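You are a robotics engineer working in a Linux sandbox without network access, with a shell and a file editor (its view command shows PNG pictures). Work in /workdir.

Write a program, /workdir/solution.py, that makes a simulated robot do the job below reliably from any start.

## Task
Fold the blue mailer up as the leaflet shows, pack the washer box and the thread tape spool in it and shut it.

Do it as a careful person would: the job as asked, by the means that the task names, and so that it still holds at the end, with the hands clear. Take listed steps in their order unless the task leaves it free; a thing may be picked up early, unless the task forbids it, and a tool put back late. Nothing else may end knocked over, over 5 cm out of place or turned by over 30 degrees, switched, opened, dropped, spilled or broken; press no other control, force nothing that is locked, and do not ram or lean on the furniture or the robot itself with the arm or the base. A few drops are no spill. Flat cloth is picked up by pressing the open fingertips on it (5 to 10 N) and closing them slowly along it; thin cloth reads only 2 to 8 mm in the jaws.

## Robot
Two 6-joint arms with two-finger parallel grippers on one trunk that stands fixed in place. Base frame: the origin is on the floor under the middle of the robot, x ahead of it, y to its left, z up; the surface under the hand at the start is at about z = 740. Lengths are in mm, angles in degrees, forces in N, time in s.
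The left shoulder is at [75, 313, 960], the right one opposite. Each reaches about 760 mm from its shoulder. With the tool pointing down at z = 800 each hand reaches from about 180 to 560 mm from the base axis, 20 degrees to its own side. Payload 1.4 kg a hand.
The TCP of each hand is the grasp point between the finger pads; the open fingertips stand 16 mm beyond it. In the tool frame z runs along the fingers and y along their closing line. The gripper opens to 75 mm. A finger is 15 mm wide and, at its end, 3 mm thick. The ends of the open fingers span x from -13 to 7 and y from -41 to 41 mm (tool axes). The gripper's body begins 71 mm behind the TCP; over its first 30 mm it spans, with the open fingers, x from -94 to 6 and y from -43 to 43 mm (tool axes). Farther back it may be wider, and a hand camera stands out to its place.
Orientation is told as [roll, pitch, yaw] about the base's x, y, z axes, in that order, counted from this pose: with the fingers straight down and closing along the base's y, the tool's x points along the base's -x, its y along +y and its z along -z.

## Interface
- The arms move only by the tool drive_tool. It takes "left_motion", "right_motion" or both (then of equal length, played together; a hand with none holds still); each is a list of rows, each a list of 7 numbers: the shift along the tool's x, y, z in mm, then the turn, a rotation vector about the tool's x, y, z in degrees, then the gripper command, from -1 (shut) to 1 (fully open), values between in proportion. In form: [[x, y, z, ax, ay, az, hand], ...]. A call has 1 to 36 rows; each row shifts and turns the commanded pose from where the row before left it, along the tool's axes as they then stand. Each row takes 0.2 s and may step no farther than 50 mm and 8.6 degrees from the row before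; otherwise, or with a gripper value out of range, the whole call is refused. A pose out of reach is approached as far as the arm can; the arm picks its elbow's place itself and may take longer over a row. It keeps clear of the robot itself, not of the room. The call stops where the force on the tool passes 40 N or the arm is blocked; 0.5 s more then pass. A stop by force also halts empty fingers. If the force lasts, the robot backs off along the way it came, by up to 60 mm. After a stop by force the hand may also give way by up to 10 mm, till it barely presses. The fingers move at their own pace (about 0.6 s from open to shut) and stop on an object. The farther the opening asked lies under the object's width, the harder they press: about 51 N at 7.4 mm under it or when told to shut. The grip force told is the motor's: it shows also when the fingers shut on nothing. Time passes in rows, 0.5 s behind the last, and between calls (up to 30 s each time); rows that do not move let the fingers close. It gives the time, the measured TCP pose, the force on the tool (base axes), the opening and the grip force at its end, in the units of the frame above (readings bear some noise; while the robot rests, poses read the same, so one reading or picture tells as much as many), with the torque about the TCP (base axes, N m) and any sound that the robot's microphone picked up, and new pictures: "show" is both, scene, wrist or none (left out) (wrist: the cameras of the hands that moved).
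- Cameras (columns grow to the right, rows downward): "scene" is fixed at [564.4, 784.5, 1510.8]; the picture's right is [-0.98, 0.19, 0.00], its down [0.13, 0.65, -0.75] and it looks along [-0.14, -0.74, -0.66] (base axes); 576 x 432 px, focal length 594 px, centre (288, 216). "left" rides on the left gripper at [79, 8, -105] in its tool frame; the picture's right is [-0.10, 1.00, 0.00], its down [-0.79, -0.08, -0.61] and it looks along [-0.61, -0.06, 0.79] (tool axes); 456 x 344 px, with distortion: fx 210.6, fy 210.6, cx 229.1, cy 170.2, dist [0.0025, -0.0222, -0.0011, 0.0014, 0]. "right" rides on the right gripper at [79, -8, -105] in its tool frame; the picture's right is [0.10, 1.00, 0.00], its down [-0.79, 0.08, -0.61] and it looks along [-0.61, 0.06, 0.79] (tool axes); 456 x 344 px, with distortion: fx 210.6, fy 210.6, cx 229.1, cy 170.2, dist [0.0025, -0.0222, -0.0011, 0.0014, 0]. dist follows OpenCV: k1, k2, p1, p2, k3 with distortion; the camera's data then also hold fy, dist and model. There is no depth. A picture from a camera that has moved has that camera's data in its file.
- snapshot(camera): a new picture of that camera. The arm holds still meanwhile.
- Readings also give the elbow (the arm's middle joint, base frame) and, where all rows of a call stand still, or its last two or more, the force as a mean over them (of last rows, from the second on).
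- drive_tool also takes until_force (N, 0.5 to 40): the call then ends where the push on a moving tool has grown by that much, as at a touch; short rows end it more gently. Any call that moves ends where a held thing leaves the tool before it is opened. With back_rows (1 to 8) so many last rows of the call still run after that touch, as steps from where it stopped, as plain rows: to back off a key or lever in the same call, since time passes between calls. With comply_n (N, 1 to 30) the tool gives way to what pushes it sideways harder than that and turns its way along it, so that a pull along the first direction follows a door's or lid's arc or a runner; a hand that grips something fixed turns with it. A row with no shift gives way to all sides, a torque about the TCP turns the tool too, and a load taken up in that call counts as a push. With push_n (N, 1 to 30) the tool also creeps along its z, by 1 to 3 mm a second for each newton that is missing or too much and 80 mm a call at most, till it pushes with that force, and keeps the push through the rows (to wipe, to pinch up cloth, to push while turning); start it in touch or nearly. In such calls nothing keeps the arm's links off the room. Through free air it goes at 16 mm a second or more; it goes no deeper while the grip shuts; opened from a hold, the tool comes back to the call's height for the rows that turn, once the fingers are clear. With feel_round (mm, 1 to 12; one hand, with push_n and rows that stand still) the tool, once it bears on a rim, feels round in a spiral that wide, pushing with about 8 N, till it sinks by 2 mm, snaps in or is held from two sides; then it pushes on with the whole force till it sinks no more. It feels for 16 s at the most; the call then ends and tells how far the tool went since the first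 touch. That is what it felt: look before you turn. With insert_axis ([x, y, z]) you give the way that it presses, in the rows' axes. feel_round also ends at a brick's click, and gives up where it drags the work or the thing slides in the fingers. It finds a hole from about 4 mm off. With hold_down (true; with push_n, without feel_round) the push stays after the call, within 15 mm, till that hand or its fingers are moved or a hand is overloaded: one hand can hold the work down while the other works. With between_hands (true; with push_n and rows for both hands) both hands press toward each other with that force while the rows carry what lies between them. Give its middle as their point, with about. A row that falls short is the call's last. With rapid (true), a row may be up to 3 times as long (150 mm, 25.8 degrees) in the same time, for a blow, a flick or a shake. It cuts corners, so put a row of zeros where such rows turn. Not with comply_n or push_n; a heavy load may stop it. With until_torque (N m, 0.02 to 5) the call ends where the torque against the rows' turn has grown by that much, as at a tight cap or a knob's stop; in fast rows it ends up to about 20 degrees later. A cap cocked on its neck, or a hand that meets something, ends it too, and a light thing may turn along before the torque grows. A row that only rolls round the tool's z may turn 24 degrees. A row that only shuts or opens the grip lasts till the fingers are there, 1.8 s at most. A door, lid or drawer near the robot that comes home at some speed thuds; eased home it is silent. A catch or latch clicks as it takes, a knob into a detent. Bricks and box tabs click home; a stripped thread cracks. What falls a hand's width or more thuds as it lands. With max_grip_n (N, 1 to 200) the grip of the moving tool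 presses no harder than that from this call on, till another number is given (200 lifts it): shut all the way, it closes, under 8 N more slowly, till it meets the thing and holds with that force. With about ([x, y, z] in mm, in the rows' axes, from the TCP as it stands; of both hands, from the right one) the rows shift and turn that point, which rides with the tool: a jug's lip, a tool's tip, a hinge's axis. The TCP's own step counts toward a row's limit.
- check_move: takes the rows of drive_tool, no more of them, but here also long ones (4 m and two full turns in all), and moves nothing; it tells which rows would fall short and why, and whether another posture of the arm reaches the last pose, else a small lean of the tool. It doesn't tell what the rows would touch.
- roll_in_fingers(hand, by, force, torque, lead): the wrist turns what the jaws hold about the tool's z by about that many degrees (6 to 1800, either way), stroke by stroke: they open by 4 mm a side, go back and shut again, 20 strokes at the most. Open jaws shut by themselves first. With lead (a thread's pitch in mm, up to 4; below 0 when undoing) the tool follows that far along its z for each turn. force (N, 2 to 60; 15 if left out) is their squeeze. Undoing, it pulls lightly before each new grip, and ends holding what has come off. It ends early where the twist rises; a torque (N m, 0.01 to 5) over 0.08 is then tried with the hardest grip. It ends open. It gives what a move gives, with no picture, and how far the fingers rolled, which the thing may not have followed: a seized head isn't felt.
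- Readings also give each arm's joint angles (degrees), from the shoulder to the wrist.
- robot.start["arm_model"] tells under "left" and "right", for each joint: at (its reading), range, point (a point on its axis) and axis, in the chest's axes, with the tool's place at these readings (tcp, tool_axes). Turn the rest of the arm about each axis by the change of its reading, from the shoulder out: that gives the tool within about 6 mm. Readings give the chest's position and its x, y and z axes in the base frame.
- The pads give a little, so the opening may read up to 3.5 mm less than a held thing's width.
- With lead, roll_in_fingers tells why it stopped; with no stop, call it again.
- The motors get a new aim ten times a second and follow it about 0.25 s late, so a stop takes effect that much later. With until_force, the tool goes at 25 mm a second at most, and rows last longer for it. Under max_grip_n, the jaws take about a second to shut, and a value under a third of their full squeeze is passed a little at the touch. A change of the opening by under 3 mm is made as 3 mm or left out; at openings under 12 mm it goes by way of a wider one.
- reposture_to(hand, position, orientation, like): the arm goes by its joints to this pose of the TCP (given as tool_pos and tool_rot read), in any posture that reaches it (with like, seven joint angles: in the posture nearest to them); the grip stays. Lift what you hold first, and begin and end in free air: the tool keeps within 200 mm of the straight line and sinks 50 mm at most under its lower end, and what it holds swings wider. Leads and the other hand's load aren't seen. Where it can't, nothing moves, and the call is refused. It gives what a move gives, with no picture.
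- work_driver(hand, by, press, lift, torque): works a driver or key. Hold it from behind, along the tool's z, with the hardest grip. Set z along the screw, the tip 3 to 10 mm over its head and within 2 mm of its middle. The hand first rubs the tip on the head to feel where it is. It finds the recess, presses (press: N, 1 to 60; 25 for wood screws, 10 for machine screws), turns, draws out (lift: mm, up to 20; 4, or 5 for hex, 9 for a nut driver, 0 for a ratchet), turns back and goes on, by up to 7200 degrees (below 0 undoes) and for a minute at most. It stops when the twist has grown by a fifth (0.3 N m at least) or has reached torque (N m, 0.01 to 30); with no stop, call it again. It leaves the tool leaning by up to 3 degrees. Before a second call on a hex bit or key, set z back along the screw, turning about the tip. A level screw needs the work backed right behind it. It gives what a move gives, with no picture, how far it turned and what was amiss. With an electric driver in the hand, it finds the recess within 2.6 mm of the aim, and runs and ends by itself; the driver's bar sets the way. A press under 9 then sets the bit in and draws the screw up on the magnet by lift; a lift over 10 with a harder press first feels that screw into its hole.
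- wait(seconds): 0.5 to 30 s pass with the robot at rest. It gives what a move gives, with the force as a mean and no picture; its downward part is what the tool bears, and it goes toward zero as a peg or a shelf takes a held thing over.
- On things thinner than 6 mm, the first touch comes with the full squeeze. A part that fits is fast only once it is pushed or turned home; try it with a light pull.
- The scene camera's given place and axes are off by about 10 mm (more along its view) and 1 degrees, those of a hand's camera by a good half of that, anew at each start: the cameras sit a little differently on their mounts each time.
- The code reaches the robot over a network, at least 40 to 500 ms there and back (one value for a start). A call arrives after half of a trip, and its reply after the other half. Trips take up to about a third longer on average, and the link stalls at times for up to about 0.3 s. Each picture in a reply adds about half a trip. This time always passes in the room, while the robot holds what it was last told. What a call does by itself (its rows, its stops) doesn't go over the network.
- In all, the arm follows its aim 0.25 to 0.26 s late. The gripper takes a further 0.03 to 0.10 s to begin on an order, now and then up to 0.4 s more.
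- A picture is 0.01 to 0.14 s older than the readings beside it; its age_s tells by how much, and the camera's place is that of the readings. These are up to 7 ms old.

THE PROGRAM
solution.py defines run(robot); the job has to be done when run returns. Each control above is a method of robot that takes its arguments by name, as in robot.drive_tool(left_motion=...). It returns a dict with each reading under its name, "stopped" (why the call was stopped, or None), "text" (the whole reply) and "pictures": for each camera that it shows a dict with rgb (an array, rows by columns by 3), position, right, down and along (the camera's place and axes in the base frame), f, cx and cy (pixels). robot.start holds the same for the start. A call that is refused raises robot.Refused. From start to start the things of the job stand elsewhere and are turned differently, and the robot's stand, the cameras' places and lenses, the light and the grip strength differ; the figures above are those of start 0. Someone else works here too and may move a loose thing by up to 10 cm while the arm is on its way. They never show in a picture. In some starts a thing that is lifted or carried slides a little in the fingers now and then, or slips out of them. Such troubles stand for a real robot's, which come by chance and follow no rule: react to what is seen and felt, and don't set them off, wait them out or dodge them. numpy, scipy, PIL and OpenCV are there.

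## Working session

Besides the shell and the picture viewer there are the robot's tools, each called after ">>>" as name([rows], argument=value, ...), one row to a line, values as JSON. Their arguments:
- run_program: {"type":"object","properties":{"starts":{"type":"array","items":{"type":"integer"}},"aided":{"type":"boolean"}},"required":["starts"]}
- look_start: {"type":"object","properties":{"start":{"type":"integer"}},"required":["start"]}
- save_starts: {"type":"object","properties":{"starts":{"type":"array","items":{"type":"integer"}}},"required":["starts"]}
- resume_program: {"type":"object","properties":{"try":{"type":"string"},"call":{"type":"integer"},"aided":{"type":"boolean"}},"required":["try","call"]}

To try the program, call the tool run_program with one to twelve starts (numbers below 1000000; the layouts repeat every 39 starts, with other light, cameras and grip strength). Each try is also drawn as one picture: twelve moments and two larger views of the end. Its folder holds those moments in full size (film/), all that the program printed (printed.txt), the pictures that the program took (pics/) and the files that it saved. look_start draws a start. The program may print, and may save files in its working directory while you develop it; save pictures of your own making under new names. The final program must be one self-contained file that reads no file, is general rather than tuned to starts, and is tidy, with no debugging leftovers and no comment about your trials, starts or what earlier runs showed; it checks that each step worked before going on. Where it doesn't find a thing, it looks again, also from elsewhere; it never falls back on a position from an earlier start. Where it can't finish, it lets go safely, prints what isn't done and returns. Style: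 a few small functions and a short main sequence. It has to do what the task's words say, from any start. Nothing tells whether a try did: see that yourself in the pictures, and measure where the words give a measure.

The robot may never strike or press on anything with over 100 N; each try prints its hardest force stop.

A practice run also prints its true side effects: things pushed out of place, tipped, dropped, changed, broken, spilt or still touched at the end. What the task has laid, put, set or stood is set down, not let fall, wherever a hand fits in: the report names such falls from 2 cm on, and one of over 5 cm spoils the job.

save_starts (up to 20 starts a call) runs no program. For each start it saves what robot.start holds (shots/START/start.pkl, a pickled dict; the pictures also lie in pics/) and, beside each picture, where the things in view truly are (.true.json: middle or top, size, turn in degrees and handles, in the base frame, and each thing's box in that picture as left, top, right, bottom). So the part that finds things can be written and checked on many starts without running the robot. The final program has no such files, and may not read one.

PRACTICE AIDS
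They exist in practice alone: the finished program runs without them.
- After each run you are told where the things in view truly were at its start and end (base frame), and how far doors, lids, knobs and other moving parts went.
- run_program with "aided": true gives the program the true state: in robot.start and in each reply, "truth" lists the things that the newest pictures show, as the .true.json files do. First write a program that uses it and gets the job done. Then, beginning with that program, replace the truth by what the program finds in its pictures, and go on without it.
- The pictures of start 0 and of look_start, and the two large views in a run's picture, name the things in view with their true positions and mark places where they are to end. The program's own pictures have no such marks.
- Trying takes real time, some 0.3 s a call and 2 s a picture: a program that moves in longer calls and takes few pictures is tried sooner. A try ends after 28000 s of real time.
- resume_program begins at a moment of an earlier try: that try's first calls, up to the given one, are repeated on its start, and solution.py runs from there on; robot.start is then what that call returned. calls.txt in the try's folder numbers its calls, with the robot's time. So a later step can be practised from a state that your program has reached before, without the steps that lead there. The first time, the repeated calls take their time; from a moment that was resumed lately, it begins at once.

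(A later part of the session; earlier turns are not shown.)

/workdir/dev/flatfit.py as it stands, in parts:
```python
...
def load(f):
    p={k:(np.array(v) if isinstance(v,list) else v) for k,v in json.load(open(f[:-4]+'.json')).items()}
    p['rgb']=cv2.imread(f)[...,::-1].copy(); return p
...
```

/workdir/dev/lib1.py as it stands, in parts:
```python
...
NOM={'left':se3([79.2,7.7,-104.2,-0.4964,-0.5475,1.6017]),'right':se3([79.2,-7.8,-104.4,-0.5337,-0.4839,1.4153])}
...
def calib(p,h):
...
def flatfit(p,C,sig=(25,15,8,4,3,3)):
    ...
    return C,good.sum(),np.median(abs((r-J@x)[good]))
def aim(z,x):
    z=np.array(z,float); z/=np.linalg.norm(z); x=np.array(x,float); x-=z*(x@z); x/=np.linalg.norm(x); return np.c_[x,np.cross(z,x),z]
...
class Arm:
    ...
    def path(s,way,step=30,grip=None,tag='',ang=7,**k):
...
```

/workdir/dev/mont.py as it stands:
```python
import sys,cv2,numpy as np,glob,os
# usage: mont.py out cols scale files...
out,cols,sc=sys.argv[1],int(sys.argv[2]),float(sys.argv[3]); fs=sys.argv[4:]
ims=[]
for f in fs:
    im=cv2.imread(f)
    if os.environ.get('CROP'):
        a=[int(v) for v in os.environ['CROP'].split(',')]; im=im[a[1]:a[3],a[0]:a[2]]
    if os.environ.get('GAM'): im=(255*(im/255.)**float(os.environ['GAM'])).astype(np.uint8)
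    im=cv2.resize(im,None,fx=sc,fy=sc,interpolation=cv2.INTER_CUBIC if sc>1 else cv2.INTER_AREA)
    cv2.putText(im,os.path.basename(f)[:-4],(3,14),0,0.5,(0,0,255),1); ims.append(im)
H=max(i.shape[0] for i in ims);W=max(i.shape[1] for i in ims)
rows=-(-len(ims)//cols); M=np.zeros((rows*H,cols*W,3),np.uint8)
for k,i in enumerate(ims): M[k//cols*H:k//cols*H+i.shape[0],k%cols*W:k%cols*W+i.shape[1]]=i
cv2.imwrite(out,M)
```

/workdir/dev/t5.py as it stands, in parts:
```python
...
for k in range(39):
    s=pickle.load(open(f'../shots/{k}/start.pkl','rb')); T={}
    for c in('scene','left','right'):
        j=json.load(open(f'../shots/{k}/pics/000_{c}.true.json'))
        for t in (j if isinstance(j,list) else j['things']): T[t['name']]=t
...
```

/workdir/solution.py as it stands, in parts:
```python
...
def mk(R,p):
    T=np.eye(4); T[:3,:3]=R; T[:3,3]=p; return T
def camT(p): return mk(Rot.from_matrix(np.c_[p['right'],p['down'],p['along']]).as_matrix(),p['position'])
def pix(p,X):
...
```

```bash
cd /workdir/dev; cat > core.py <<'EOF'
import cv2
import numpy as np
from numpy.linalg import inv, norm
from scipy.ndimage import map_coordinates
from scipy.spatial.transform import Rotation

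TABLE = 740.0
UP = np.array([0, 0, 1.0])


# ---------------------------------------------------------------- geometry

def sin(degrees):
    return np.sin(np.radians(degrees))


def cos(degrees):
    return np.cos(np.radians(degrees))


def unit(v):
    return np.asarray(v, float) / norm(v)


def turn(axis, degrees):
    return cv2.Rodrigues(np.radians(degrees) * np.asarray(axis, float))[0]


def rotvec(R):
    return Rotation.from_matrix(R).as_rotvec(degrees=True)


def frame(R=np.eye(3), p=(0, 0, 0)):
    T = np.eye(4)
    T[:3, :3], T[:3, 3] = R, p
    return T


def twist(v):
    """The frame shifted by v[:3] (mm) and turned by the rotation vector v[3:] (degrees)."""
    return frame(turn(v[3:], 1), v[:3])


def apply(T, points):
    return np.asarray(points, float) @ T[:3, :3].T + T[:3, 3]


def pointing(z, x):
    """The orientation with the fingers along z and the camera's side toward x."""
    z = unit(z)
    x = unit(x - z * np.dot(x, z))
    return np.c_[x, np.cross(z, x), z]


# ---------------------------------------------------------------- arms

SIDE = {"left": 1, "right": -1}
JOINT_RANGE = np.array([[-148, 173], [-88, 118], [2, 175], [-88, 88], [2, 178], [-118, 118]], float)
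JOINT_STIFFNESS = np.radians([80, 80, 80, 10, 10, 10]) * 1000      # N mm per degree
JOINT_LAG = np.array([.2, .65, .6, .3, .3, .35])                   # degrees that friction holds a joint back
TIP = frame(p=[0, 0, 16])                                          # the fingertips' frame in the tool's


def forward(hand, q):
    """The fingertip frame at the joint angles q, and its Jacobian (mm and radians per radian)."""
    s = SIDE[hand]
    chain = (([0, 0, -s], q[0], [20, 0, 0]), ([0, 1, 0], q[1], [0, 0, 264]), ([0, 1, 0], q[2] - 90, [245, 0, 60]),
             ([0, 1, 0], q[3], [74, 0, 0]), ([0, 0, s], q[4] - 90, [0, 0, 0]), ([-s, 0, 0], q[5], [182.3, 0, -44]))
    R, p, axes, points = np.eye(3), np.array([60, 300 * s, 960.]), [], []
    for axis, angle, link in chain:
        axes.append(R @ axis)
        points.append(p)
        R = R @ turn(axis, angle)
        p = p + R @ link
    return frame(R @ [[0, 0, 1], [0, 1, 0], [-1, 0, 0]], p), np.c_[np.cross(axes, p - np.array(points)), axes].T


def inverse(hand, T):
    """The joint angles that put the fingertip frame at T."""
    s, fore = SIDE[hand], np.hypot(245, 60)
    w = apply(T, [-44, 0, -182.3]) - [60, 300 * s, 960]
    heading = np.degrees(np.arctan2(w[1], w[0]))
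    R = turn(UP, -heading) @ T[:3, :3]
    pitch = 90 - np.degrees(np.arctan2(R[0, 2], -R[2, 2]))
    swing = np.degrees(np.arcsin(R[1, 2]))
    R = (turn([0, 1, 0], pitch) @ turn(UP, swing)).T @ R
    r, z = np.hypot(w[0], w[1]) - 20 - 74 * cos(pitch), w[2] + 74 * sin(pitch)
    bend = np.arccos(np.clip((r * r + z * z - 264 ** 2 - fore ** 2) / (2 * 264 * fore), -1, 1))
    lean = np.degrees(np.arctan2(r, z) - np.arctan2(fore * np.sin(bend), 264 + fore * np.cos(bend)))
    elbow = np.degrees(bend + np.arctan2(60, 245))
    return np.array([-s * heading, lean, elbow, pitch - lean - elbow + 90, 90 + s * swing,
                     -s * np.degrees(np.arctan2(R[2, 1], R[1, 1]))])


def leeway(hand, T):
    """How many degrees the joints keep from their ends, and the elbow from being stretched, at T."""
    q = inverse(hand, T)
    return min((q - JOINT_RANGE[:, 0]).min(), (JOINT_RANGE[:, 1] - q).min(), (q[2] - 22) / 2)


class Aim:
    """Where the fingertips are to be, how far open, and the force and torque (N mm) that they are to exert."""

    def __init__(self, pose, gap=None, force=(0, 0, 0), torque=(0, 0, 0), pace=30):
        self.pose, self.gap, self.load, self.pace = pose, gap, np.r_[force, torque].astype(float), pace


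class Arm:
    """Turns aims into rows, making up for the joints' misreading, friction and softness."""

    def __init__(self, hand, reply):
        self.hand, self.misreading, self.lead = hand, np.zeros(6), np.zeros(6)
        self.read(reply)
        self.restart(min(self.opening, 75))

    def read(self, reply):
        R = Rotation.from_euler("xyz", reply[self.hand + "_tool_rot"], degrees=True).as_matrix()
        self.reading = frame(R @ np.diag([-1, 1, -1]), reply[self.hand + "_tool_pos"]) @ TIP
        self.q = inverse(self.hand, self.reading)
        self.opening, self.squeeze = reply[self.hand + "_opening"], reply[self.hand + "_grasp_force"]

    def restart(self, gap):
        self.command, self.wanted = self.reading, self.q
        self.aim = Aim(self.pose(), gap)

    def pose(self):
        return forward(self.hand, self.q + self.misreading)[0]

    def count(self, aim):
        """How many rows the way to this aim takes."""
        a, b = self.aim, aim
        swing = abs(inverse(self.hand, b.pose) - inverse(self.hand, a.pose))
        turned = max(norm(rotvec(a.pose[:3, :3].T @ b.pose[:3, :3])), swing[4:].max())
        return int(max(norm(b.pose[:3, 3] - a.pose[:3, 3]) / b.pace, turned / min(6, b.pace / 2),
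                       norm(b.load[:3] - a.load[:3]) / 3)) + 1

    def rows(self, aim, count):
        a, b, rows = self.aim, aim, []
        b.gap = a.gap if b.gap is None else b.gap
        qa, qb = inverse(self.hand, a.pose), inverse(self.hand, b.pose)
        for t in np.arange(1, count + 1) / count:
            T = forward(self.hand, qa + t * (qb - qa))[0]
            T[:3, 3] = (1 - t) * a.pose[:3, 3] + t * b.pose[:3, 3]
            q = inverse(self.hand, T) - self.misreading
            self.lead = np.clip(self.lead + 4 * (q - self.wanted), -JOINT_LAG, JOINT_LAG)
            strain = forward(self.hand, q)[1].T @ (a.load + t * (b.load - a.load)) / JOINT_STIFFNESS
            step = TIP @ inv(self.command) @ forward(self.hand, q + self.lead + strain)[0] @ inv(TIP)
            step = np.r_[step[:3, 3], rotvec(step[:3, :3])]
            step /= max(1, norm(step[:3]) / 49, norm(step[3:]) / 8.5)
            self.command, self.wanted = self.command @ inv(TIP) @ twist(step) @ TIP, q
            rows.append([*map(float, step), float(np.clip((a.gap + t * (b.gap - a.gap)) / 37.5 - 1, -1, 1))])
        self.aim = b
        return rows

    def exerted(self):
        """The force at the fingertips, from how far the joints are held back."""
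        held = inverse(self.hand, self.command) - self.lead - self.q
        weight = 1 / (JOINT_LAG * JOINT_STIFFNESS)
        J = forward(self.hand, self.q)[1][:3].T
        return np.linalg.lstsq(J * weight[:, None], held / JOINT_LAG, rcond=None)[0]
EOF
cat > kit.py <<'EOF'
import pickle, os
from scipy.optimize import least_squares
np.set_printoptions(precision=1,suppress=True,linewidth=200)
def pix(p,X):
    x=X[...,0]/X[...,2]; y=X[...,1]/X[...,2]
    if 'dist' in p:
        k1,k2,p1,p2,k3=p['dist']; r2=np.minimum(x*x+y*y,2.2); g=1+k1*r2+k2*r2**2+k3*r2**3
        x,y=x*g+2*p1*x*y+p2*(r2+2*x*x), y*g+p1*(r2+2*y*y)+2*p2*x*y
    return np.stack([p['cx']+p['f']*x,p['cy']+p.get('fy',p['f'])*y],-1)
tf=apply
def se3(v): return frame(Rotation.from_rotvec(v[3:]).as_matrix(),v[:3])
EOF
python3 - <<'EOF'
s=open('lib1.py').read()
open('kit.py','a').write(s[s.index("NOM="):s.index("def aim(")])
EOF
cat >> kit.py <<'EOF'
short=lambda n:n.replace('blue mailer ','').replace('right ','R').replace('left ','L').replace(' wall','').replace('wall ','').replace(' ','')
class Bot:
    def __init__(s,robot):
        s.r=robot; s.last=robot.start; s.n=0; s.L=Arm('left',s.last); s.R=Arm('right',s.last); s.ang={}; s.mount=dict(NOM); s.M=np.eye(4); s.tilt=0; s.truth(s.last); s.log=[]
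    def truth(s,rep):
        for t in rep.get('truth') or []:
            if 'now' in t: s.ang[short(t['name'])]=t['now']
            if t['name']=='blue mailer': s.Mt=frame(turn(UP,t['yaw']),[*t['centre'][:2],740]); s.tm=t
        if s.n==0: s.M=s.Mt
    def hinges(s):
        print('      ',' '.join('%s=%.0f'%kv for kv in sorted(s.ang.items()) if abs(kv[1])>2.5),s.tm['centre'],s.tm['yaw'],s.tm['tilt'],flush=True)
    def see(s,cam='scene'):
        s.n+=1; rep=s.r.snapshot(camera=cam); s.truth(rep); s.hinges(); s.keep(rep); return rep['pictures'][cam]
    def keep(s,rep):
        for c,p in rep['pictures'].items():
            pickle.dump(dict(cam=c,pic=p,q={a.hand:a.q for a in(s.L,s.R)},mis={a.hand:a.misreading for a in(s.L,s.R)},op={a.hand:a.opening for a in(s.L,s.R)},mount=s.mount,ang=dict(s.ang),tm=s.tm),open('v%03d_%s.pkl'%(s.n,c),'wb'))
    def move(s,ways,tag='',**k):
        n=max(len(w) for w in ways.values()); rows={a:[] for a in ways}
        for i in range(n):
            aims={a:w[min(i,len(w)-1)] for a,w in ways.items()}; c=max(a.count(m) for a,m in aims.items())
            for a,m in aims.items():
                if leeway(a.hand,m.pose)<0: print('  !leeway',a.hand,inverse(a.hand,m.pose))
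                rows[a]+=a.rows(m,c)
        N=len(next(iter(rows.values())))
        for i in range(0,N,36):
            kk=dict(k)
            if i+36<N: kk.pop('show',None)
            s.last=s.r.drive_tool(**{a.hand+'_motion':r[i:i+36] for a,r in rows.items()},**kk); s.n+=1
            for a in(s.L,s.R): a.read(s.last)
            bad=[(k_,v) for k_,v in s.last.items() if 'out of reach' in k_]
            if s.last['stopped'] or bad:
                print('  !!',s.last['stopped'],bad)
                for a in ways: a.restart(a.aim.gap)
                break
        if tag is not None:
            for a in ways: s.rep(a,tag)
        if k.get('show'): s.truth(s.last); s.hinges(); s.keep(s.last)
    def rep(s,a,tag):
        T=inv(s.M)@a.pose(); W=inv(s.M)@a.aim.pose
        print('#%d'%s.n,tag,a.hand[0],'p',T[:3,3],'e',T[:3,3]-W[:3,3],'r',rotvec(T[:3,:3]@W[:3,:3].T).round(),'F',s.M[:3,:3].T@a.exerted(),'o',a.opening,'g',a.squeeze,flush=True)
    def at(s,p,R,gap=None,force=(0,0,0),torque=(0,0,0),pace=30): return Aim(s.M@frame(R,p),gap,s.M[:3,:3]@force,s.M[:3,:3]@torque,pace)
    def go(s,a,*aims,**k): s.move({a:list(aims)},**k)
    def parked(s,a): return Aim(frame(pointing([0,0,-1],[-1,0,0]),[270,360*SIDE[a.hand],930]),75,pace=45)
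    def park(s,*arms): s.move({a:[Aim(frame(a.aim.pose[:3,:3],[*a.aim.pose[:2,3],max(a.aim.pose[2,3],900)])),s.parked(a)] for a in arms},tag=None)
    def calibrate(s,arms):
        V=[]
        for a in arms:
            d=s.M[:2,3]-[60,300*SIDE[a.hand]]; H=turn(UP,np.degrees(np.arctan2(d[1],d[0])))
            for i,(p,z,x) in enumerate((([-10,0,130],[.1,0,-1],[-1,0,0]),([0,-20,90],[.1,-.45,-1],[-.4,1,0]),([0,20,90],[.1,.45,-1],[-.4,-1,0]),([-20,0,80],[.5,0,-1],[-1,0,0]))):
                s.go(a,Aim(frame(H@pointing(z,x),s.M[:3,3]+H@p),75,pace=45),tag=None); s.n+=1; rep=s.r.snapshot(camera=a.hand); pic=rep['pictures'][a.hand]; s.keep(rep)
                if i==0: s.mount[a.hand]=calib(pic,a.hand)
                C,n,r=flatfit(pic,inv(s.M)@a.pose()@inv(TIP)@s.mount[a.hand])
                if n>80: V.append((a,a.q,C@inv(s.mount[a.hand])@TIP))
            s.park(a)
        def res(v):
            M=s.M@twist([*v[12:14],0,0,0,v[14]]); o=[]
            for a,q,m in V:
                D=inv(forward(a.hand,q+v[(a is s.R)*6:][:6])[0])@M@m; o+=[*D[:3,3],*rotvec(D[:3,:3])*4]
            return np.r_[o,v[:12]/1.5,v[12:]*[2,2,3]]
        r=least_squares(res,np.zeros(15),loss='soft_l1'); v=r.x; print('offsets',v,len(V),'rms %.1f'%r.fun[:-15].std())
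        s.L.misreading,s.R.misreading=v[:6],v[6:12]
        for a in(s.L,s.R): a.aim.pose=forward(a.hand,a.wanted+a.misreading)[0]
    def save(s,name):
        r,s.r=s.r,None; pickle.dump((dict(s.__dict__,L=s.L.__dict__|{'aim':s.L.aim.__dict__},R=s.R.__dict__|{'aim':s.R.aim.__dict__},last=None)),open('st_%s.pkl'%name,'wb')); s.r=r; print('== saved',name,'call',s.n)
def resume(robot,path):
    d=pickle.load(open('/workdir/runs/'+path,'rb')); b=Bot.__new__(Bot); b.__dict__=d; b.r=robot; b.last=robot.start
    for k in 'LR':
        a=Arm.__new__(Arm); a.__dict__=d[k]; m=Aim.__new__(Aim); m.__dict__=a.aim; a.aim=m; setattr(b,k,a)
    return b
EOF
cat > e5.py <<'EOF'
def fork(b,x,phi,th,e=6,gap=None,press=12,lift=0,pace=8):
    t=np.array([0,-cos(phi),sin(phi)]); n=np.array([0,-sin(phi),-cos(phi)])
    P=np.array([x,-53.9+e,3+lift+max(0,-3*cos(phi))]); E=np.array([x,-53.9-58*cos(th)-1.5*sin(th),1.5+58*sin(th)-1.5*cos(th)])
    g=(E-P)@n if gap is None else gap
    return b.at(P+n*g/2,pointing(-t,[-1,0,0]),g,[0,0,-press],pace=pace)
def run(robot):
    b=Bot(robot); L,R=b.L,b.R
    b.park(L,R); b.calibrate([R,L]); b.see(); b.M=b.Mt; b.save('cal')
    x=-45
    b.go(L,fork(b,x,90,0,gap=75,press=0,lift=130,pace=40),fork(b,x,55,0,gap=70,press=0,lift=50,pace=30),fork(b,x,55,0,gap=70,press=0,lift=8),show='both')
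    b.go(L,fork(b,x,55,0,gap=70,press=0),fork(b,x,55,0,gap=70),show='both',tag='pressed')
    b.go(L,fork(b,x,55,0),show='both',tag='closed')
    cur=0
    for top in (10,20,30,45,60):
        b.go(L,*[fork(b,x,55+t,t) for t in np.linspace(cur,top,4)[1:]],show='both',tag='top %d'%top); cur=top
    b.go(L,*[fork(b,x,55+t,t) for t in np.linspace(cur,10,8)[1:]],show='both',tag='back')
    b.go(L,fork(b,x,65,10,gap=70,press=0),fork(b,x,65,10,gap=70,press=0,lift=60),show='both'); b.save('one')
EOF
cat > mk.sh <<'EOF'
#!/bin/bash
cd /workdir/dev; cat core.py model.py kit.py "$@" > ../solution.py; python3 -c "import ast;ast.parse(open('../solution.py').read())"
EOF
chmod +x mk.sh; ./mk.sh e5.py; python3 - <<'EOF'
exec(open('/workdir/solution.py').read())
s=pickle.load(open('../shots/0/start.pkl','rb'))
for h in SIDE:
    a=Arm(h,s); print(a.q, s[h+'_joint angles'], abs(a.pose()-a.reading).max())
    J=forward(h,a.q)[1]; print(J[:3,3], (forward(h,a.q+np.eye(6)[3]*.01)[0]-a.pose())[:3,3]/np.radians(.01))
EOF
```

```text
[-40.9   4.4  90.1  85.1  90.7 -40.8] [-40.9, 4.4, 0.0, 90.1, 85.1, 90.6, -40.8] 2.2737367544323206e-13
[-193.8 -167.6   31.3] [-193.8 -167.6   31.4]
[44.8 18.  85.  76.5 90.3 44.6] [44.7, 18.1, 0.0, 85.0, 76.6, 90.3, 44.6] 2.220446049250313e-16
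[-182.3 -180.7   29.4] [-182.2 -180.7   29.5]
```

>>> run_program(starts=[0], aided=true)

```text
start 0: the program ran to its end; ended at 62 s after 30 calls; force stops 3, the hardest at 45 N; side effects: none; picture: runs/013_start0/film.png
truly, at the start (base frame, mm): blue mailer middle [364.0, 16.0, 741.0], turned -137.0 degrees; washer box middle [567.0, 229.0, 749.0], turned -178.0 degrees; blue mailer inside top [366.0, 13.0, 743.0], turned -137.0 degrees; thread tape spool middle [633.0, 96.0, 748.0], turned 35.0 degrees; blue mailer right outer wall middle [278.0, -65.0, 741.0], turned to -0.0 degrees (shut 90.0, open 0.0); blue mailer right wall top middle [254.0, -87.0, 741.0], turned to 0.0 degrees (shut 90.0, open 0.0); blue mailer right front ear middle [229.0, 1.0, 741.0], turned to -0.0 degrees (shut 90.0, open 0.0); blue mailer right inner wall middle [231.0, -109.0, 741.0], turned to 0.0 degrees (shut 90.0, open 0.0); blue mailer right back ear middle [340.0, -118.0, 741.0], turned to 0.0 degrees (shut 90.0, open 0.0); blue mailer front wall middle [307.0, 76.0, 741.0], turned to -0.0 degrees (shut 90.0, open 0.0); blue mailer back wall middle [421.0, -45.0, 741.0], turned to -0.0 degrees (shut 90.0, open 0.0); blue mailer right lid wing middle [405.0, -172.0, 741.0], turned to 0.0 degrees (shut 90.0, open 0.0); blue mailer lid middle [476.0, -104.0, 741.0], turned to -0.0 degrees (shut 90.0, open 0.0); blue mailer left front ear middle [387.0, 149.0, 741.0], turned to -0.0 degrees (shut 90.0, open 0.0); blue mailer left outer wall middle [449.0, 96.0, 741.0], turned to -0.0 degrees (shut 90.0, open 0.0); blue mailer left back ear middle [499.0, 30.0, 741.0], turned to 0.0 degrees (shut 90.0, open 0.0)
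truly, at the end (base frame, mm): blue mailer middle [359.0, 18.0, 744.0], turned -138.0 degrees; washer box middle [567.0, 229.0, 749.0], turned -178.0 degrees; blue mailer inside top [362.0, 15.0, 746.0], turned -138.0 degrees; thread tape spool middle [633.0, 96.0, 748.0], turned 35.0 degrees; blue mailer front wall middle [304.0, 79.0, 741.0], turned to -8.3 degrees (shut 90.0, open 0.0); blue mailer left front ear middle [385.0, 152.0, 742.0], turned to 1.4 degrees (shut 90.0, open 0.0); blue mailer left outer wall middle [446.0, 97.0, 745.0], turned to -0.2 degrees (shut 90.0, open 0.0); blue mailer left wall top middle [470.0, 119.0, 745.0], turned to 0.0 degrees (shut 90.0, open 0.0); blue mailer right front ear middle [224.0, 6.0, 740.0], turned to 0.4 degrees (shut 90.0, open 0.0); blue mailer left inner wall middle [494.0, 140.0, 745.0], turned to -0.0 degrees (shut 90.0, open 0.0); blue mailer back wall middle [415.0, -43.0, 744.0], turned to -0.1 degrees (shut 90.0, open 0.0); blue mailer left back ear middle [494.0, 31.0, 744.0], turned to 0.0 degrees (shut 90.0, open 0.0); blue mailer right outer wall middle [272.0, -60.0, 743.0], turned to -0.2 degrees (shut 90.0, open 0.0); blue mailer right wall top middle [248.0, -82.0, 743.0], turned to 0.0 degrees (shut 90.0, open 0.0); blue mailer right back ear middle [333.0, -115.0, 743.0], turned to 0.2 degrees (shut 90.0, open 0.0); blue mailer right inner wall middle [224.0, -104.0, 743.0], turned to 0.0 degrees (shut 90.0, open 0.0)
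truly, parts that move: blue mailer right outer wall turns from 90 (shut) to 0 (open) degrees: -0 at the start, -0.2 to 0.1 on the way, -0.2 at the end; blue mailer right wall top turns from 90 (shut) to 0 (open) degrees: 0 at the start, 0 to 0 on the way, 0 at the end; blue mailer right front ear turns from 90 (shut) to 0 (open) degrees: -0 at the start, -0 to 0.4 on the way, 0.4 at the end; blue mailer right inner wall turns from 90 (shut) to 0 (open) degrees: 0 at the start, 0 to 0 on the way, 0 at the end; blue mailer right back ear turns from 90 (shut) to 0 (open) degrees: 0 at the start, 0 to 0.2 on the way, 0.2 at the end; blue mailer front wall turns from 90 (shut) to 0 (open) degrees: -0 at the start, -15 to -0 on the way, -8.3 at the end; blue mailer back wall turns from 90 (shut) to 0 (open) degrees: -0 at the start, -1.6 to 0.7 on the way, -0.1 at the end; blue mailer right lid wing turns from 90 (shut) to 0 (open) degrees: 0 at the start, 0 to 0 on the way, 0 at the end
calib right [-0.7  3.   5.3  0.1 -0.  -0.6] 115 0.13
calib left [-3.3 -2.1 12.2  0.2  0.3  0.3] 119 0.10
offsets [-1.1  1.7 -1.9  3.   0.4  0.7 -0.3 -0.2  0.5 -0.4 -1.   0.6  0.1 -0.2  0.7] 8 rms 1.2
        [364.0, 16.0, 741.0] -137.0 0
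== saved cal call 20
#21  l p [-46.3 -76.2   3.3] e [-1.3  0.4 12.4] r [1. 1. 0.] F [ -3.8  12.1 -14.2] o 68.8 g 0.1
       front=-13 [355.0, 23.0, 781.0] -137.0 25
  !! stopped in row 3 (left hand): the force on the tool passed its limit at 45 N (the readings are from after the stop); the commanded pose is now the measured one []
#22 pressed l p [-46.4 -76.5   4.7] e [0. 0. 0.] r [0. 0. 0.] F [ 1.6 -5.1  5.7] o 69.0 g 1.1
       Lfrontear=3 front=-15 [355.0, 23.0, 781.0] -137.0 25
  !! stopped in row 3 (left hand): the force on the tool passed its limit at 40 N (the readings are from after the stop); the commanded pose is now the measured one []
#23 closed l p [-46.3 -80.1   3.1] e [0. 0. 0.] r [0. 0. 0.] F [ 1.6 -4.8  6.2] o 60.5 g 1.6
       front=-13 [356.0, 23.0, 780.0] -137.0 24
  !! stopped in row 2 (left hand): the force on the tool passed its limit at 40 N (the readings are from after the stop); the commanded pose is now the measured one []
#24 top 10 l p [-47.  -79.    4.3] e [0. 0. 0.] r [0. 0. 0.] F [-0.5  1.9 -2. ] o 58.0 g 0.1
       front=-12 [355.0, 23.0, 780.0] -137.0 24
#25 top 20 l p [-43.  -80.2  -0.6] e [ 2.  -5.9  3.5] r [-2.  0.  0.] F [ -2.3   4.4 -21.2] o 54.0 g 0.1
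       front=-13 [362.0, 16.0, 749.0] -137.0 2
#26 top 30 l p [-42.9 -80.4  -0.4] e [ 2.1 -5.4 -1. ] r [-1. -0.  0.] F [ -0.4   0.3 -12.8] o 53.8 g 0.0
       front=-6 [362.0, 16.0, 743.0] -138.0 1
#27 top 45 l p [-43.5 -79.5   4.3] e [ 1.5 -5.  -3.9] r [-1. -1.  0.] F [ 0.2  0.3 -9.3] o 53.8 g 0.0
        [363.0, 16.0, 741.0] -138.0 0
#28 top 60 l p [-44.2 -78.   10.5] e [ 0.8 -6.2 -4.9] r [-1. -0.  0.] F [ 0.3  0.8 -9.8] o 53.5 g 0.0
        [363.0, 16.0, 741.0] -138.0 0
#29 back l p [-43.8 -83.4  -3.9] e [  1.2 -10.8   4.6] r [-2.  0.  1.] F [ -4.7  11.6 -31. ] o 54.5 g 2.9
       front=-13 [360.0, 18.0, 763.0] -137.0 12
#30  l p [-44.3 -79.8  48.3] e [ 0.7 -0.2  0. ] r [-0. -0. -0.] F [-0.2 -0.   0.1] o 70.2 g 0.1
       front=-8 [359.0, 18.0, 744.0] -138.0 1
== saved one call 30
```

```bash
cd /workdir/runs/013_start0; ls pics | tail -22; python3 ../../dev/mont.py ../../tmp/a.png 3 0.9 pics/*21_scene.png pics/*21_left.png pics/*25_scene.png pics/*25_left.png pics/*27_scene.png pics/*27_left.png
```

```text
031_scene.json
031_scene.png
032_left.json
032_left.png
032_scene.json
032_scene.png
033_left.json
033_left.png
033_scene.json
033_scene.png
034_left.json
034_left.png
034_scene.json
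034_scene.png
035_left.json
035_left.png
035_scene.json
035_scene.png
036_left.json
036_left.png
036_scene.json
036_scene.png[ WARN:0@0.007] global loadsave.cpp:275 findDecoder imread_('pics/*21_scene.png'): can't open/read file: check file path/integrity
Traceback (most recent call last):
  File "/workdir/runs/013_start0/../../dev/mont.py", line 10, in <module>
    im=cv2.resize(im,None,fx=sc,fy=sc,interpolation=cv2.INTER_CUBIC if sc>1 else cv2.INTER_AREA)
cv2.error: OpenCV(4.12.0) /io/opencv/modules/imgproc/src/resize.cpp:4208: error: (-215:Assertion failed) !ssize.empty() in function 'resize'
```

View /workdir/tmp/a.png

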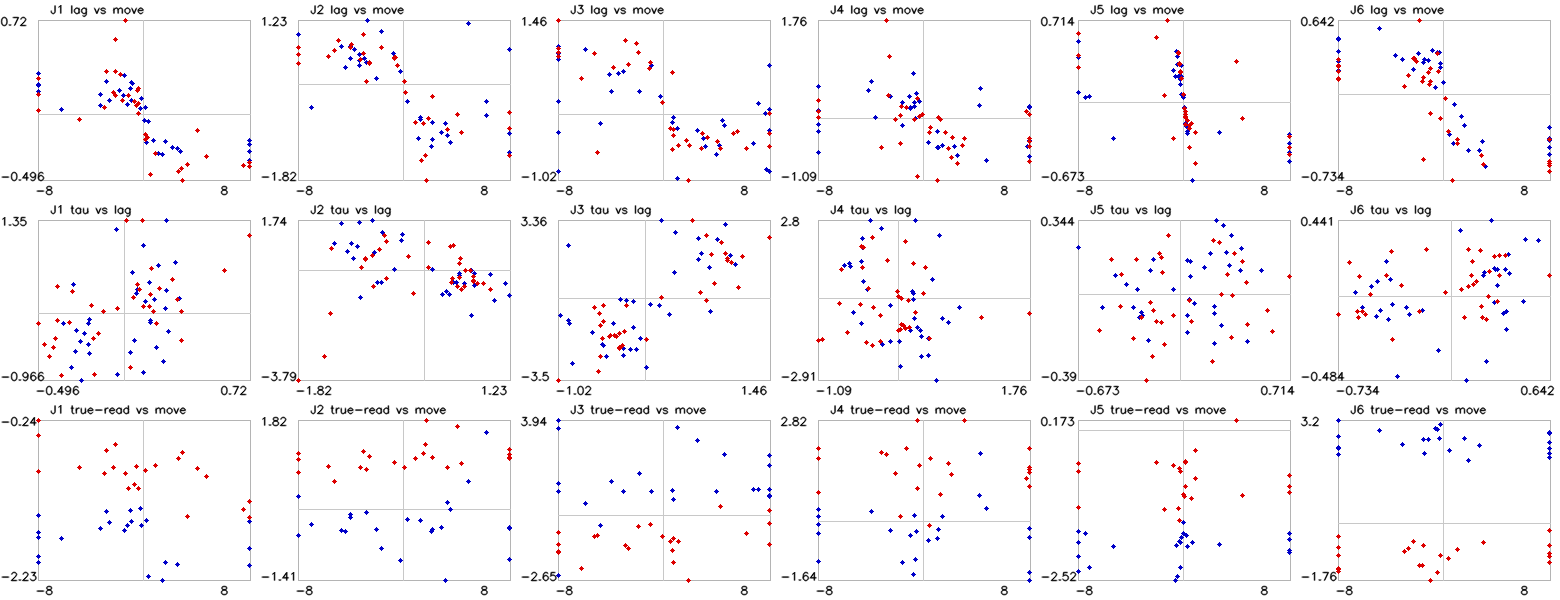

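```bash
cd /workdir/runs/013_start0; cat >> ../../dev/mont.py <<'EOF'
EOF
cat > /workdir/dev/vm.py <<'EOF'
import sys,pickle,cv2,numpy as np,glob,os
# usage: vm.py run cols scale 21s 21l ...
run=glob.glob('/workdir/runs/%03d_*'%int(sys.argv[1].split('_')[0])+(sys.argv[1].split('_')[1] if '_' in sys.argv[1] else ''))[0]; cols,sc=int(sys.argv[2]),float(sys.argv[3]); ims=[]
if os.path.exists('/workdir/tmp/a.png'): os.remove('/workdir/tmp/a.png')
for k in sys.argv[4:]:
    f=glob.glob(run+'/v%03d_%s*.pkl'%(int(k[:-1]),k[-1]))[0]; im=pickle.load(open(f,'rb'))['pic']['rgb'][...,::-1].copy()
    if k[-1]=='s':
        a=[int(v) for v in os.environ.get('CROP','110,60,490,347').split(',')]; im=cv2.resize(im[a[1]:a[3],a[0]:a[2]],(456,344),interpolation=cv2.INTER_CUBIC)
    im=(255*(im/255.)**float(os.environ.get('GAM',.8))).astype(np.uint8)
    im=cv2.resize(im,None,fx=sc,fy=sc,interpolation=cv2.INTER_CUBIC if sc>1 else cv2.INTER_AREA); cv2.putText(im,k,(3,14),0,0.5,(0,0,255),1); ims.append(im)
while len(ims)%cols: ims.append(ims[0]*0)
cv2.imwrite('/workdir/tmp/a.png',np.vstack([np.hstack(ims[i:i+cols]) for i in range(0,len(ims),cols)]))
EOF
python3 /workdir/dev/vm.py 13 3 0.9 21s 25s 27s 21l 25l 27l
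```

```text
(no output)
```

View /workdir/tmp/a.png

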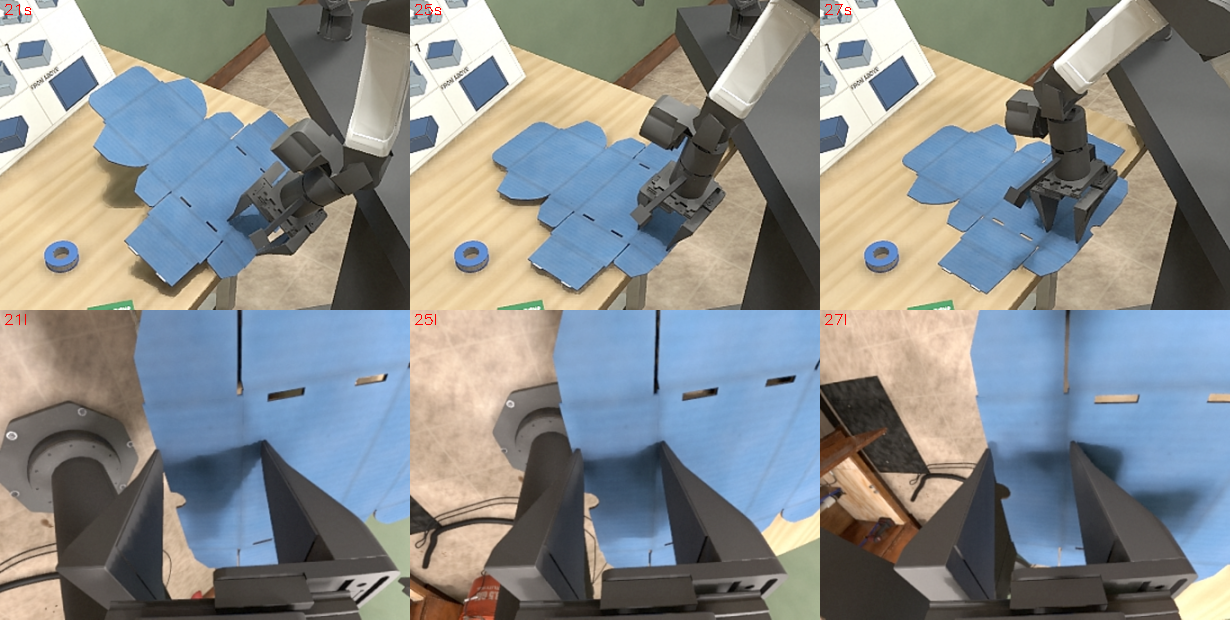

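```bash
cd /workdir/dev; cat > e5.py <<'EOF'
def fork(b,x,phi,th,e=6,gap=None,press=10,lift=0,out=0,pace=8):
    t=np.array([0,-cos(phi),sin(phi)]); n=np.array([0,-sin(phi),-cos(phi)])
    P=np.array([x,-53.9+e-out,3+lift+max(0,-3*cos(phi))]); E=np.array([x,-53.9-58*cos(th)-1.5*sin(th),1.5+58*sin(th)-1.5*cos(th)])
    g=(E-P)@n if gap is None else gap
    return b.at(P+n*g/2,pointing(-t,[-1,0,0]),g,[0,0,-press],pace=pace)
def run(robot):
    b=resume(robot,'013_start0/st_cal.pkl'); L,R=b.L,b.R
    x=-45
    b.go(L,fork(b,x,90,0,gap=75,press=0,lift=130,pace=40),fork(b,x,55,0,gap=70,press=0,lift=60,out=18,pace=30),fork(b,x,55,0,gap=70,press=0,lift=12,out=18),fork(b,x,55,0,gap=70,press=0,lift=6))
    b.go(L,fork(b,x,55,0,gap=70,press=0),fork(b,x,55,0,gap=70),show='both',tag='pressed')
    b.go(L,fork(b,x,55,0),show='both',tag='closed')
    cur=0
    for top in (10,20,30,45,60):
        b.go(L,*[fork(b,x,55+t,t) for t in np.linspace(cur,top,4)[1:]],show='both',tag='top %d'%top); cur=top
    b.go(L,*[fork(b,x,55+t,t) for t in np.linspace(cur,10,8)[1:]],show='both',tag='back')
    b.go(L,fork(b,x,65,10,gap=70,press=0),fork(b,x,65,10,gap=70,press=0,lift=60),show='both'); b.save('one')
EOF
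./mk.sh e5.py
```

```text
(no output)
```

>>> resume_program(try="013_start0", call=20, aided=true)

```text
start 0: the program ran to its end; ended at 64 s after 11 calls; force stops 0; side effects: none; picture: runs/014_start0/film.png
truly, at the start (base frame, mm): blue mailer middle [364.0, 16.0, 741.0], turned -137.0 degrees; washer box middle [567.0, 229.0, 749.0], turned -178.0 degrees; blue mailer inside top [366.0, 13.0, 743.0], turned -137.0 degrees; thread tape spool middle [633.0, 96.0, 748.0], turned 35.0 degrees; blue mailer right outer wall middle [278.0, -65.0, 741.0], turned to -0.0 degrees (shut 90.0, open 0.0); blue mailer right wall top middle [254.0, -87.0, 741.0], turned to 0.0 degrees (shut 90.0, open 0.0); blue mailer right front ear middle [229.0, 1.0, 741.0], turned to -0.0 degrees (shut 90.0, open 0.0); blue mailer right inner wall middle [231.0, -109.0, 741.0], turned to 0.0 degrees (shut 90.0, open 0.0); blue mailer right back ear middle [340.0, -118.0, 741.0], turned to 0.0 degrees (shut 90.0, open 0.0); blue mailer front wall middle [307.0, 76.0, 741.0], turned to -0.0 degrees (shut 90.0, open 0.0); blue mailer back wall middle [421.0, -45.0, 741.0], turned to -0.0 degrees (shut 90.0, open 0.0); blue mailer right lid wing middle [405.0, -172.0, 741.0], turned to 0.0 degrees (shut 90.0, open 0.0); blue mailer lid middle [476.0, -104.0, 741.0], turned to -0.0 degrees (shut 90.0, open 0.0); blue mailer left front ear middle [387.0, 149.0, 741.0], turned to -0.0 degrees (shut 90.0, open 0.0); blue mailer left outer wall middle [449.0, 96.0, 741.0], turned to -0.0 degrees (shut 90.0, open 0.0); blue mailer left back ear middle [499.0, 30.0, 741.0], turned to 0.0 degrees (shut 90.0, open 0.0)
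truly, at the end (base frame, mm): blue mailer middle [364.0, 14.0, 742.0], turned -137.0 degrees; washer box middle [567.0, 229.0, 749.0], turned -178.0 degrees; blue mailer inside top [367.0, 11.0, 743.0], turned -137.0 degrees; thread tape spool middle [633.0, 96.0, 748.0], turned 35.0 degrees; blue mailer front wall middle [309.0, 74.0, 751.0], turned to 18.4 degrees (shut 90.0, open 0.0); blue mailer left front ear middle [389.0, 147.0, 750.0], turned to 0.0 degrees (shut 90.0, open 0.0); blue mailer left outer wall middle [450.0, 95.0, 742.0], turned to 0.1 degrees (shut 90.0, open 0.0); blue mailer left wall top middle [474.0, 117.0, 742.0], turned to -0.0 degrees (shut 90.0, open 0.0); blue mailer right front ear middle [230.0, -1.0, 750.0], turned to 0.0 degrees (shut 90.0, open 0.0); blue mailer left inner wall middle [497.0, 138.0, 742.0], turned to -0.0 degrees (shut 90.0, open 0.0); blue mailer back wall middle [421.0, -47.0, 742.0], turned to -0.0 degrees (shut 90.0, open 0.0); blue mailer left back ear middle [499.0, 29.0, 742.0], turned to 0.0 degrees (shut 90.0, open 0.0); blue mailer right outer wall middle [278.0, -66.0, 742.0], turned to 0.1 degrees (shut 90.0, open 0.0); blue mailer right wall top middle [255.0, -88.0, 742.0], turned to 0.0 degrees (shut 90.0, open 0.0); blue mailer right back ear middle [341.0, -120.0, 742.0], turned to 0.0 degrees (shut 90.0, open 0.0); blue mailer right inner wall middle [232.0, -110.0, 742.0], turned to 0.0 degrees (shut 90.0, open 0.0)
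truly, parts that move: blue mailer right outer wall turns from 90 (shut) to 0 (open) degrees: -0 at the start, -0 to 0.1 on the way, 0.1 at the end; blue mailer right wall top turns from 90 (shut) to 0 (open) degrees: 0 at the start, 0 to 0 on the way, 0 at the end; blue mailer right front ear turns from 90 (shut) to 0 (open) degrees: -0 at the start, -0 to -0 on the way, 0 at the end; blue mailer right inner wall turns from 90 (shut) to 0 (open) degrees: 0 at the start, 0 to 0 on the way, 0 at the end; blue mailer right back ear turns from 90 (shut) to 0 (open) degrees: 0 at the start, 0 to 0 on the way, 0 at the end; blue mailer front wall turns from 90 (shut) to 0 (open) degrees: -0 at the start, -0 to 46.9 on the way, 18.4 at the end; blue mailer back wall turns from 90 (shut) to 0 (open) degrees: -0 at the start, -0 to -0 on the way, -0 at the end; blue mailer right lid wing turns from 90 (shut) to 0 (open) degrees: 0 at the start, 0 to 0 on the way, 0 at the end
#22  l p [-44.7 -77.2 -11.5] e [ 0.3 -0.6 -0.4] r [-0. -0.  0.] F [-0.2  0.6 -0.7] o 69.0 g 0.1
#23 pressed l p [-43.1 -81.6 -21.7] e [ 1.9 -5.  -4.7] r [-1. -1.  0.] F [ 0.2 -1.  -7.4] o 69.5 g 1.7
        [364.0, 16.0, 741.0] -137.0 0
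#24 closed l p [-42.9 -75.6 -16.8] e [ 2.1 -5.5 -4.3] r [-2. -1. -0.] F [ 0.1 -1.3 -6.7] o 54.8 g 2.1
        [364.0, 16.0, 742.0] -137.0 0
#25 top 10 l p [-42.1 -77.3 -11.5] e [ 2.9 -4.7 -3. ] r [-1. -1.  0.] F [-0.3 -0.2 -8.3] o 55.0 g 2.4
        [364.0, 16.0, 741.0] -137.0 0
#26 top 20 l p [-42.5 -79.1  -7.3] e [ 2.5 -4.8 -3.2] r [-1. -1.  0.] F [ 0.2 -1.3 -5.2] o 55.0 g 3.7
       front=11 [364.0, 16.0, 741.0] -137.0 0
#27 top 30 l p [-42.6 -79.9  -2.4] e [ 2.4 -4.9 -3.1] r [-1. -1.  0.] F [-0.  -0.3 -6.7] o 55.2 g 3.6
       front=21 [364.0, 16.0, 741.0] -137.0 0
#28 top 45 l p [-43.2 -79.8   4.9] e [ 1.8 -5.4 -3.3] r [-1. -1.  0.] F [ 0.1  0.2 -7. ] o 55.0 g 2.3
       front=36 [364.0, 16.0, 741.0] -137.0 0
#29 top 60 l p [-43.  -78.   11.1] e [ 2.  -6.3 -4.3] r [-1. -1.  0.] F [ 0.1  0.8 -7.4] o 52.0 g 1.9
       front=47 [365.0, 13.0, 741.0] -137.0 0
#30 back l p [-43.1 -79.6 -11.5] e [ 1.9 -7.  -3. ] r [-1. -1.  0.] F [ -0.4   0.7 -10.6] o 54.8 g 1.4
       front=18 [365.0, 13.0, 742.0] -137.0 0
#31  l p [-45.5 -78.2  50.3] e [-0.5  1.4  2.1] r [ 0.  0. -0.] F [-0.4  1.3 -1.9] o 70.5 g 0.0
       front=18 [364.0, 14.0, 742.0] -137.0 0
== saved one call 31
```

```bash
cd /workdir
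cd dev; cat > t6.py <<'EOF'
exec(open('core.py').read());exec(open('model.py').read());exec(open('kit.py').read())
import json
tiles=[]
for k in range(39):
    s=pickle.load(open(f'../shots/{k}/start.pkl','rb')); T={}
    for c in('scene','left','right'):
        j=json.load(open(f'../shots/{k}/pics/000_{c}.true.json'))
        for t in (j if isinstance(j,list) else j['things']): T[t['name']]=t
    m=T['blue mailer']; M=frame(turn(UP,m['yaw']),[*m['centre'][:2],740]); p=s['pictures']['scene']
    C=frame(Rotation.from_matrix(np.c_[p['right'],p['down'],p['along']]).as_matrix(),p['position'])
    C2,n,r=flatfit(p,inv(M)@C); C=M@C2 if n>60 else C
    N=190; X,Y=np.meshgrid(np.linspace(950,0,N),np.linspace(475,-575,int(N*1050/950)),indexing='ij')
    u=pix(p,apply(inv(C),np.stack([X,Y,X*0+740],-1))).astype(np.float32)
    im=cv2.remap(cv2.GaussianBlur(p['rgb'][...,::-1],(0,0),.8),u[...,0],u[...,1],cv2.INTER_LINEAR)
    P=lambda x,y:(int((475-y)/5),int((950-x)/5))
    for y in(300,-300): cv2.circle(im,P(60,y),3,(0,0,255),-1)
    cv2.line(im,P(160,-58),P(598,350),(0,0,255)); cv2.drawMarker(im,P(330,-80),(0,255,0),0,8)
    cv2.putText(im,str(k),(3,14),0,.5,(0,0,255),2); tiles.append(im)
tiles+= [tiles[0]*0]*3
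cv2.imwrite('../tmp/a.png',np.vstack([np.hstack(tiles[i:i+7]) for i in range(0,42,7)]))
EOF
rm -f ../tmp/a.png; python3 t6.py
```

```text
(no output)
```

View /workdir/tmp/a.png

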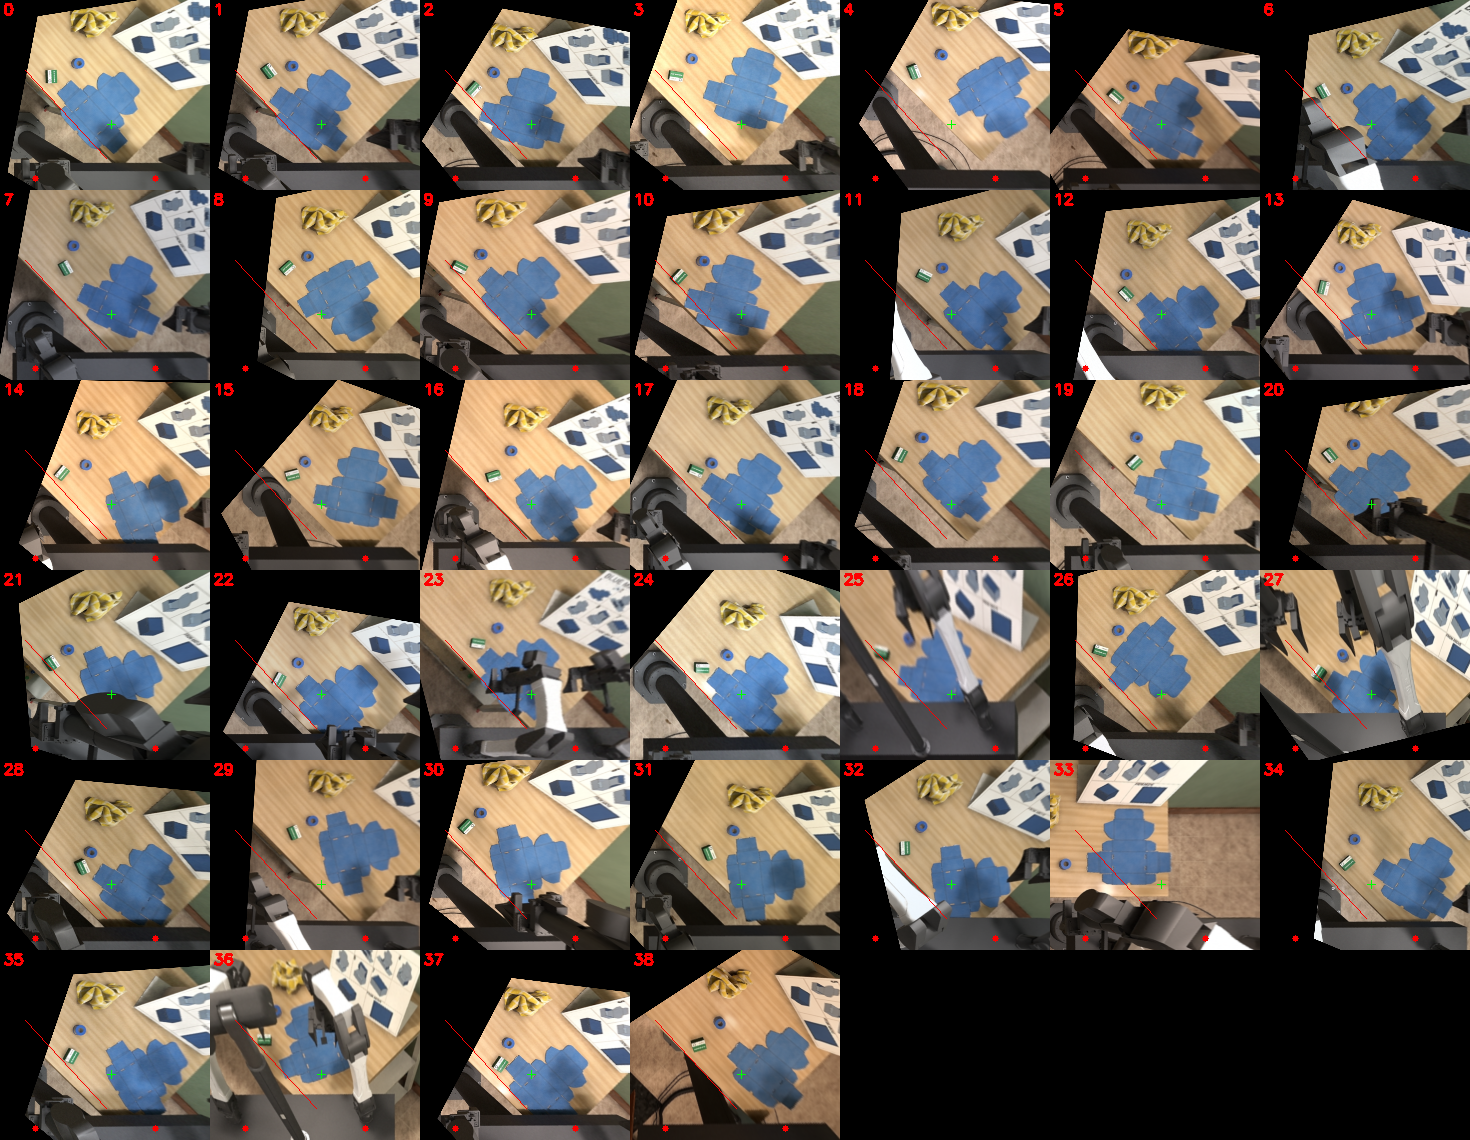

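```bash
cd /workdir/dev; cat > e6.py <<'EOF'
def run(robot):
    b=resume(robot,'013_start0/st_cal.pkl'); L,R=b.L,b.R
    for p,gap,N,yaw in (([0,0],75,6,20),([0,0],75,14,-20),([0,0],75,2.5,20),([117,0],75,8,-20),([0,165],75,8,20),([180,0],75,8,-20)):
        b.M=b.Mt; D=pointing([0,0,-1],[1,0,0])
        b.go(R,b.at([*p,60],D,gap,pace=40),b.at([*p,5],D,pace=15),b.at([*p,3],D,force=[0,0,-N]),tag='press')
        b.go(R,b.at([*p,3],turn(UP,yaw)@D,force=[0,0,-N],torque=[0,0,np.sign(yaw)*N*25],pace=8),tag='turn %d'%yaw); b.see()
        if p==[0,0]:
            s=np.sign(yaw); b.go(R,b.at([0,30*s,3],turn(UP,yaw)@D,force=[0,.4*N*s,-N],pace=8),tag='drag'); b.see()
        a=R.aim.pose; b.go(R,Aim(a),Aim(frame(p=[0,0,50])@a),tag=None)
EOF
./mk.sh e6.py
```

```text
(no output)
```

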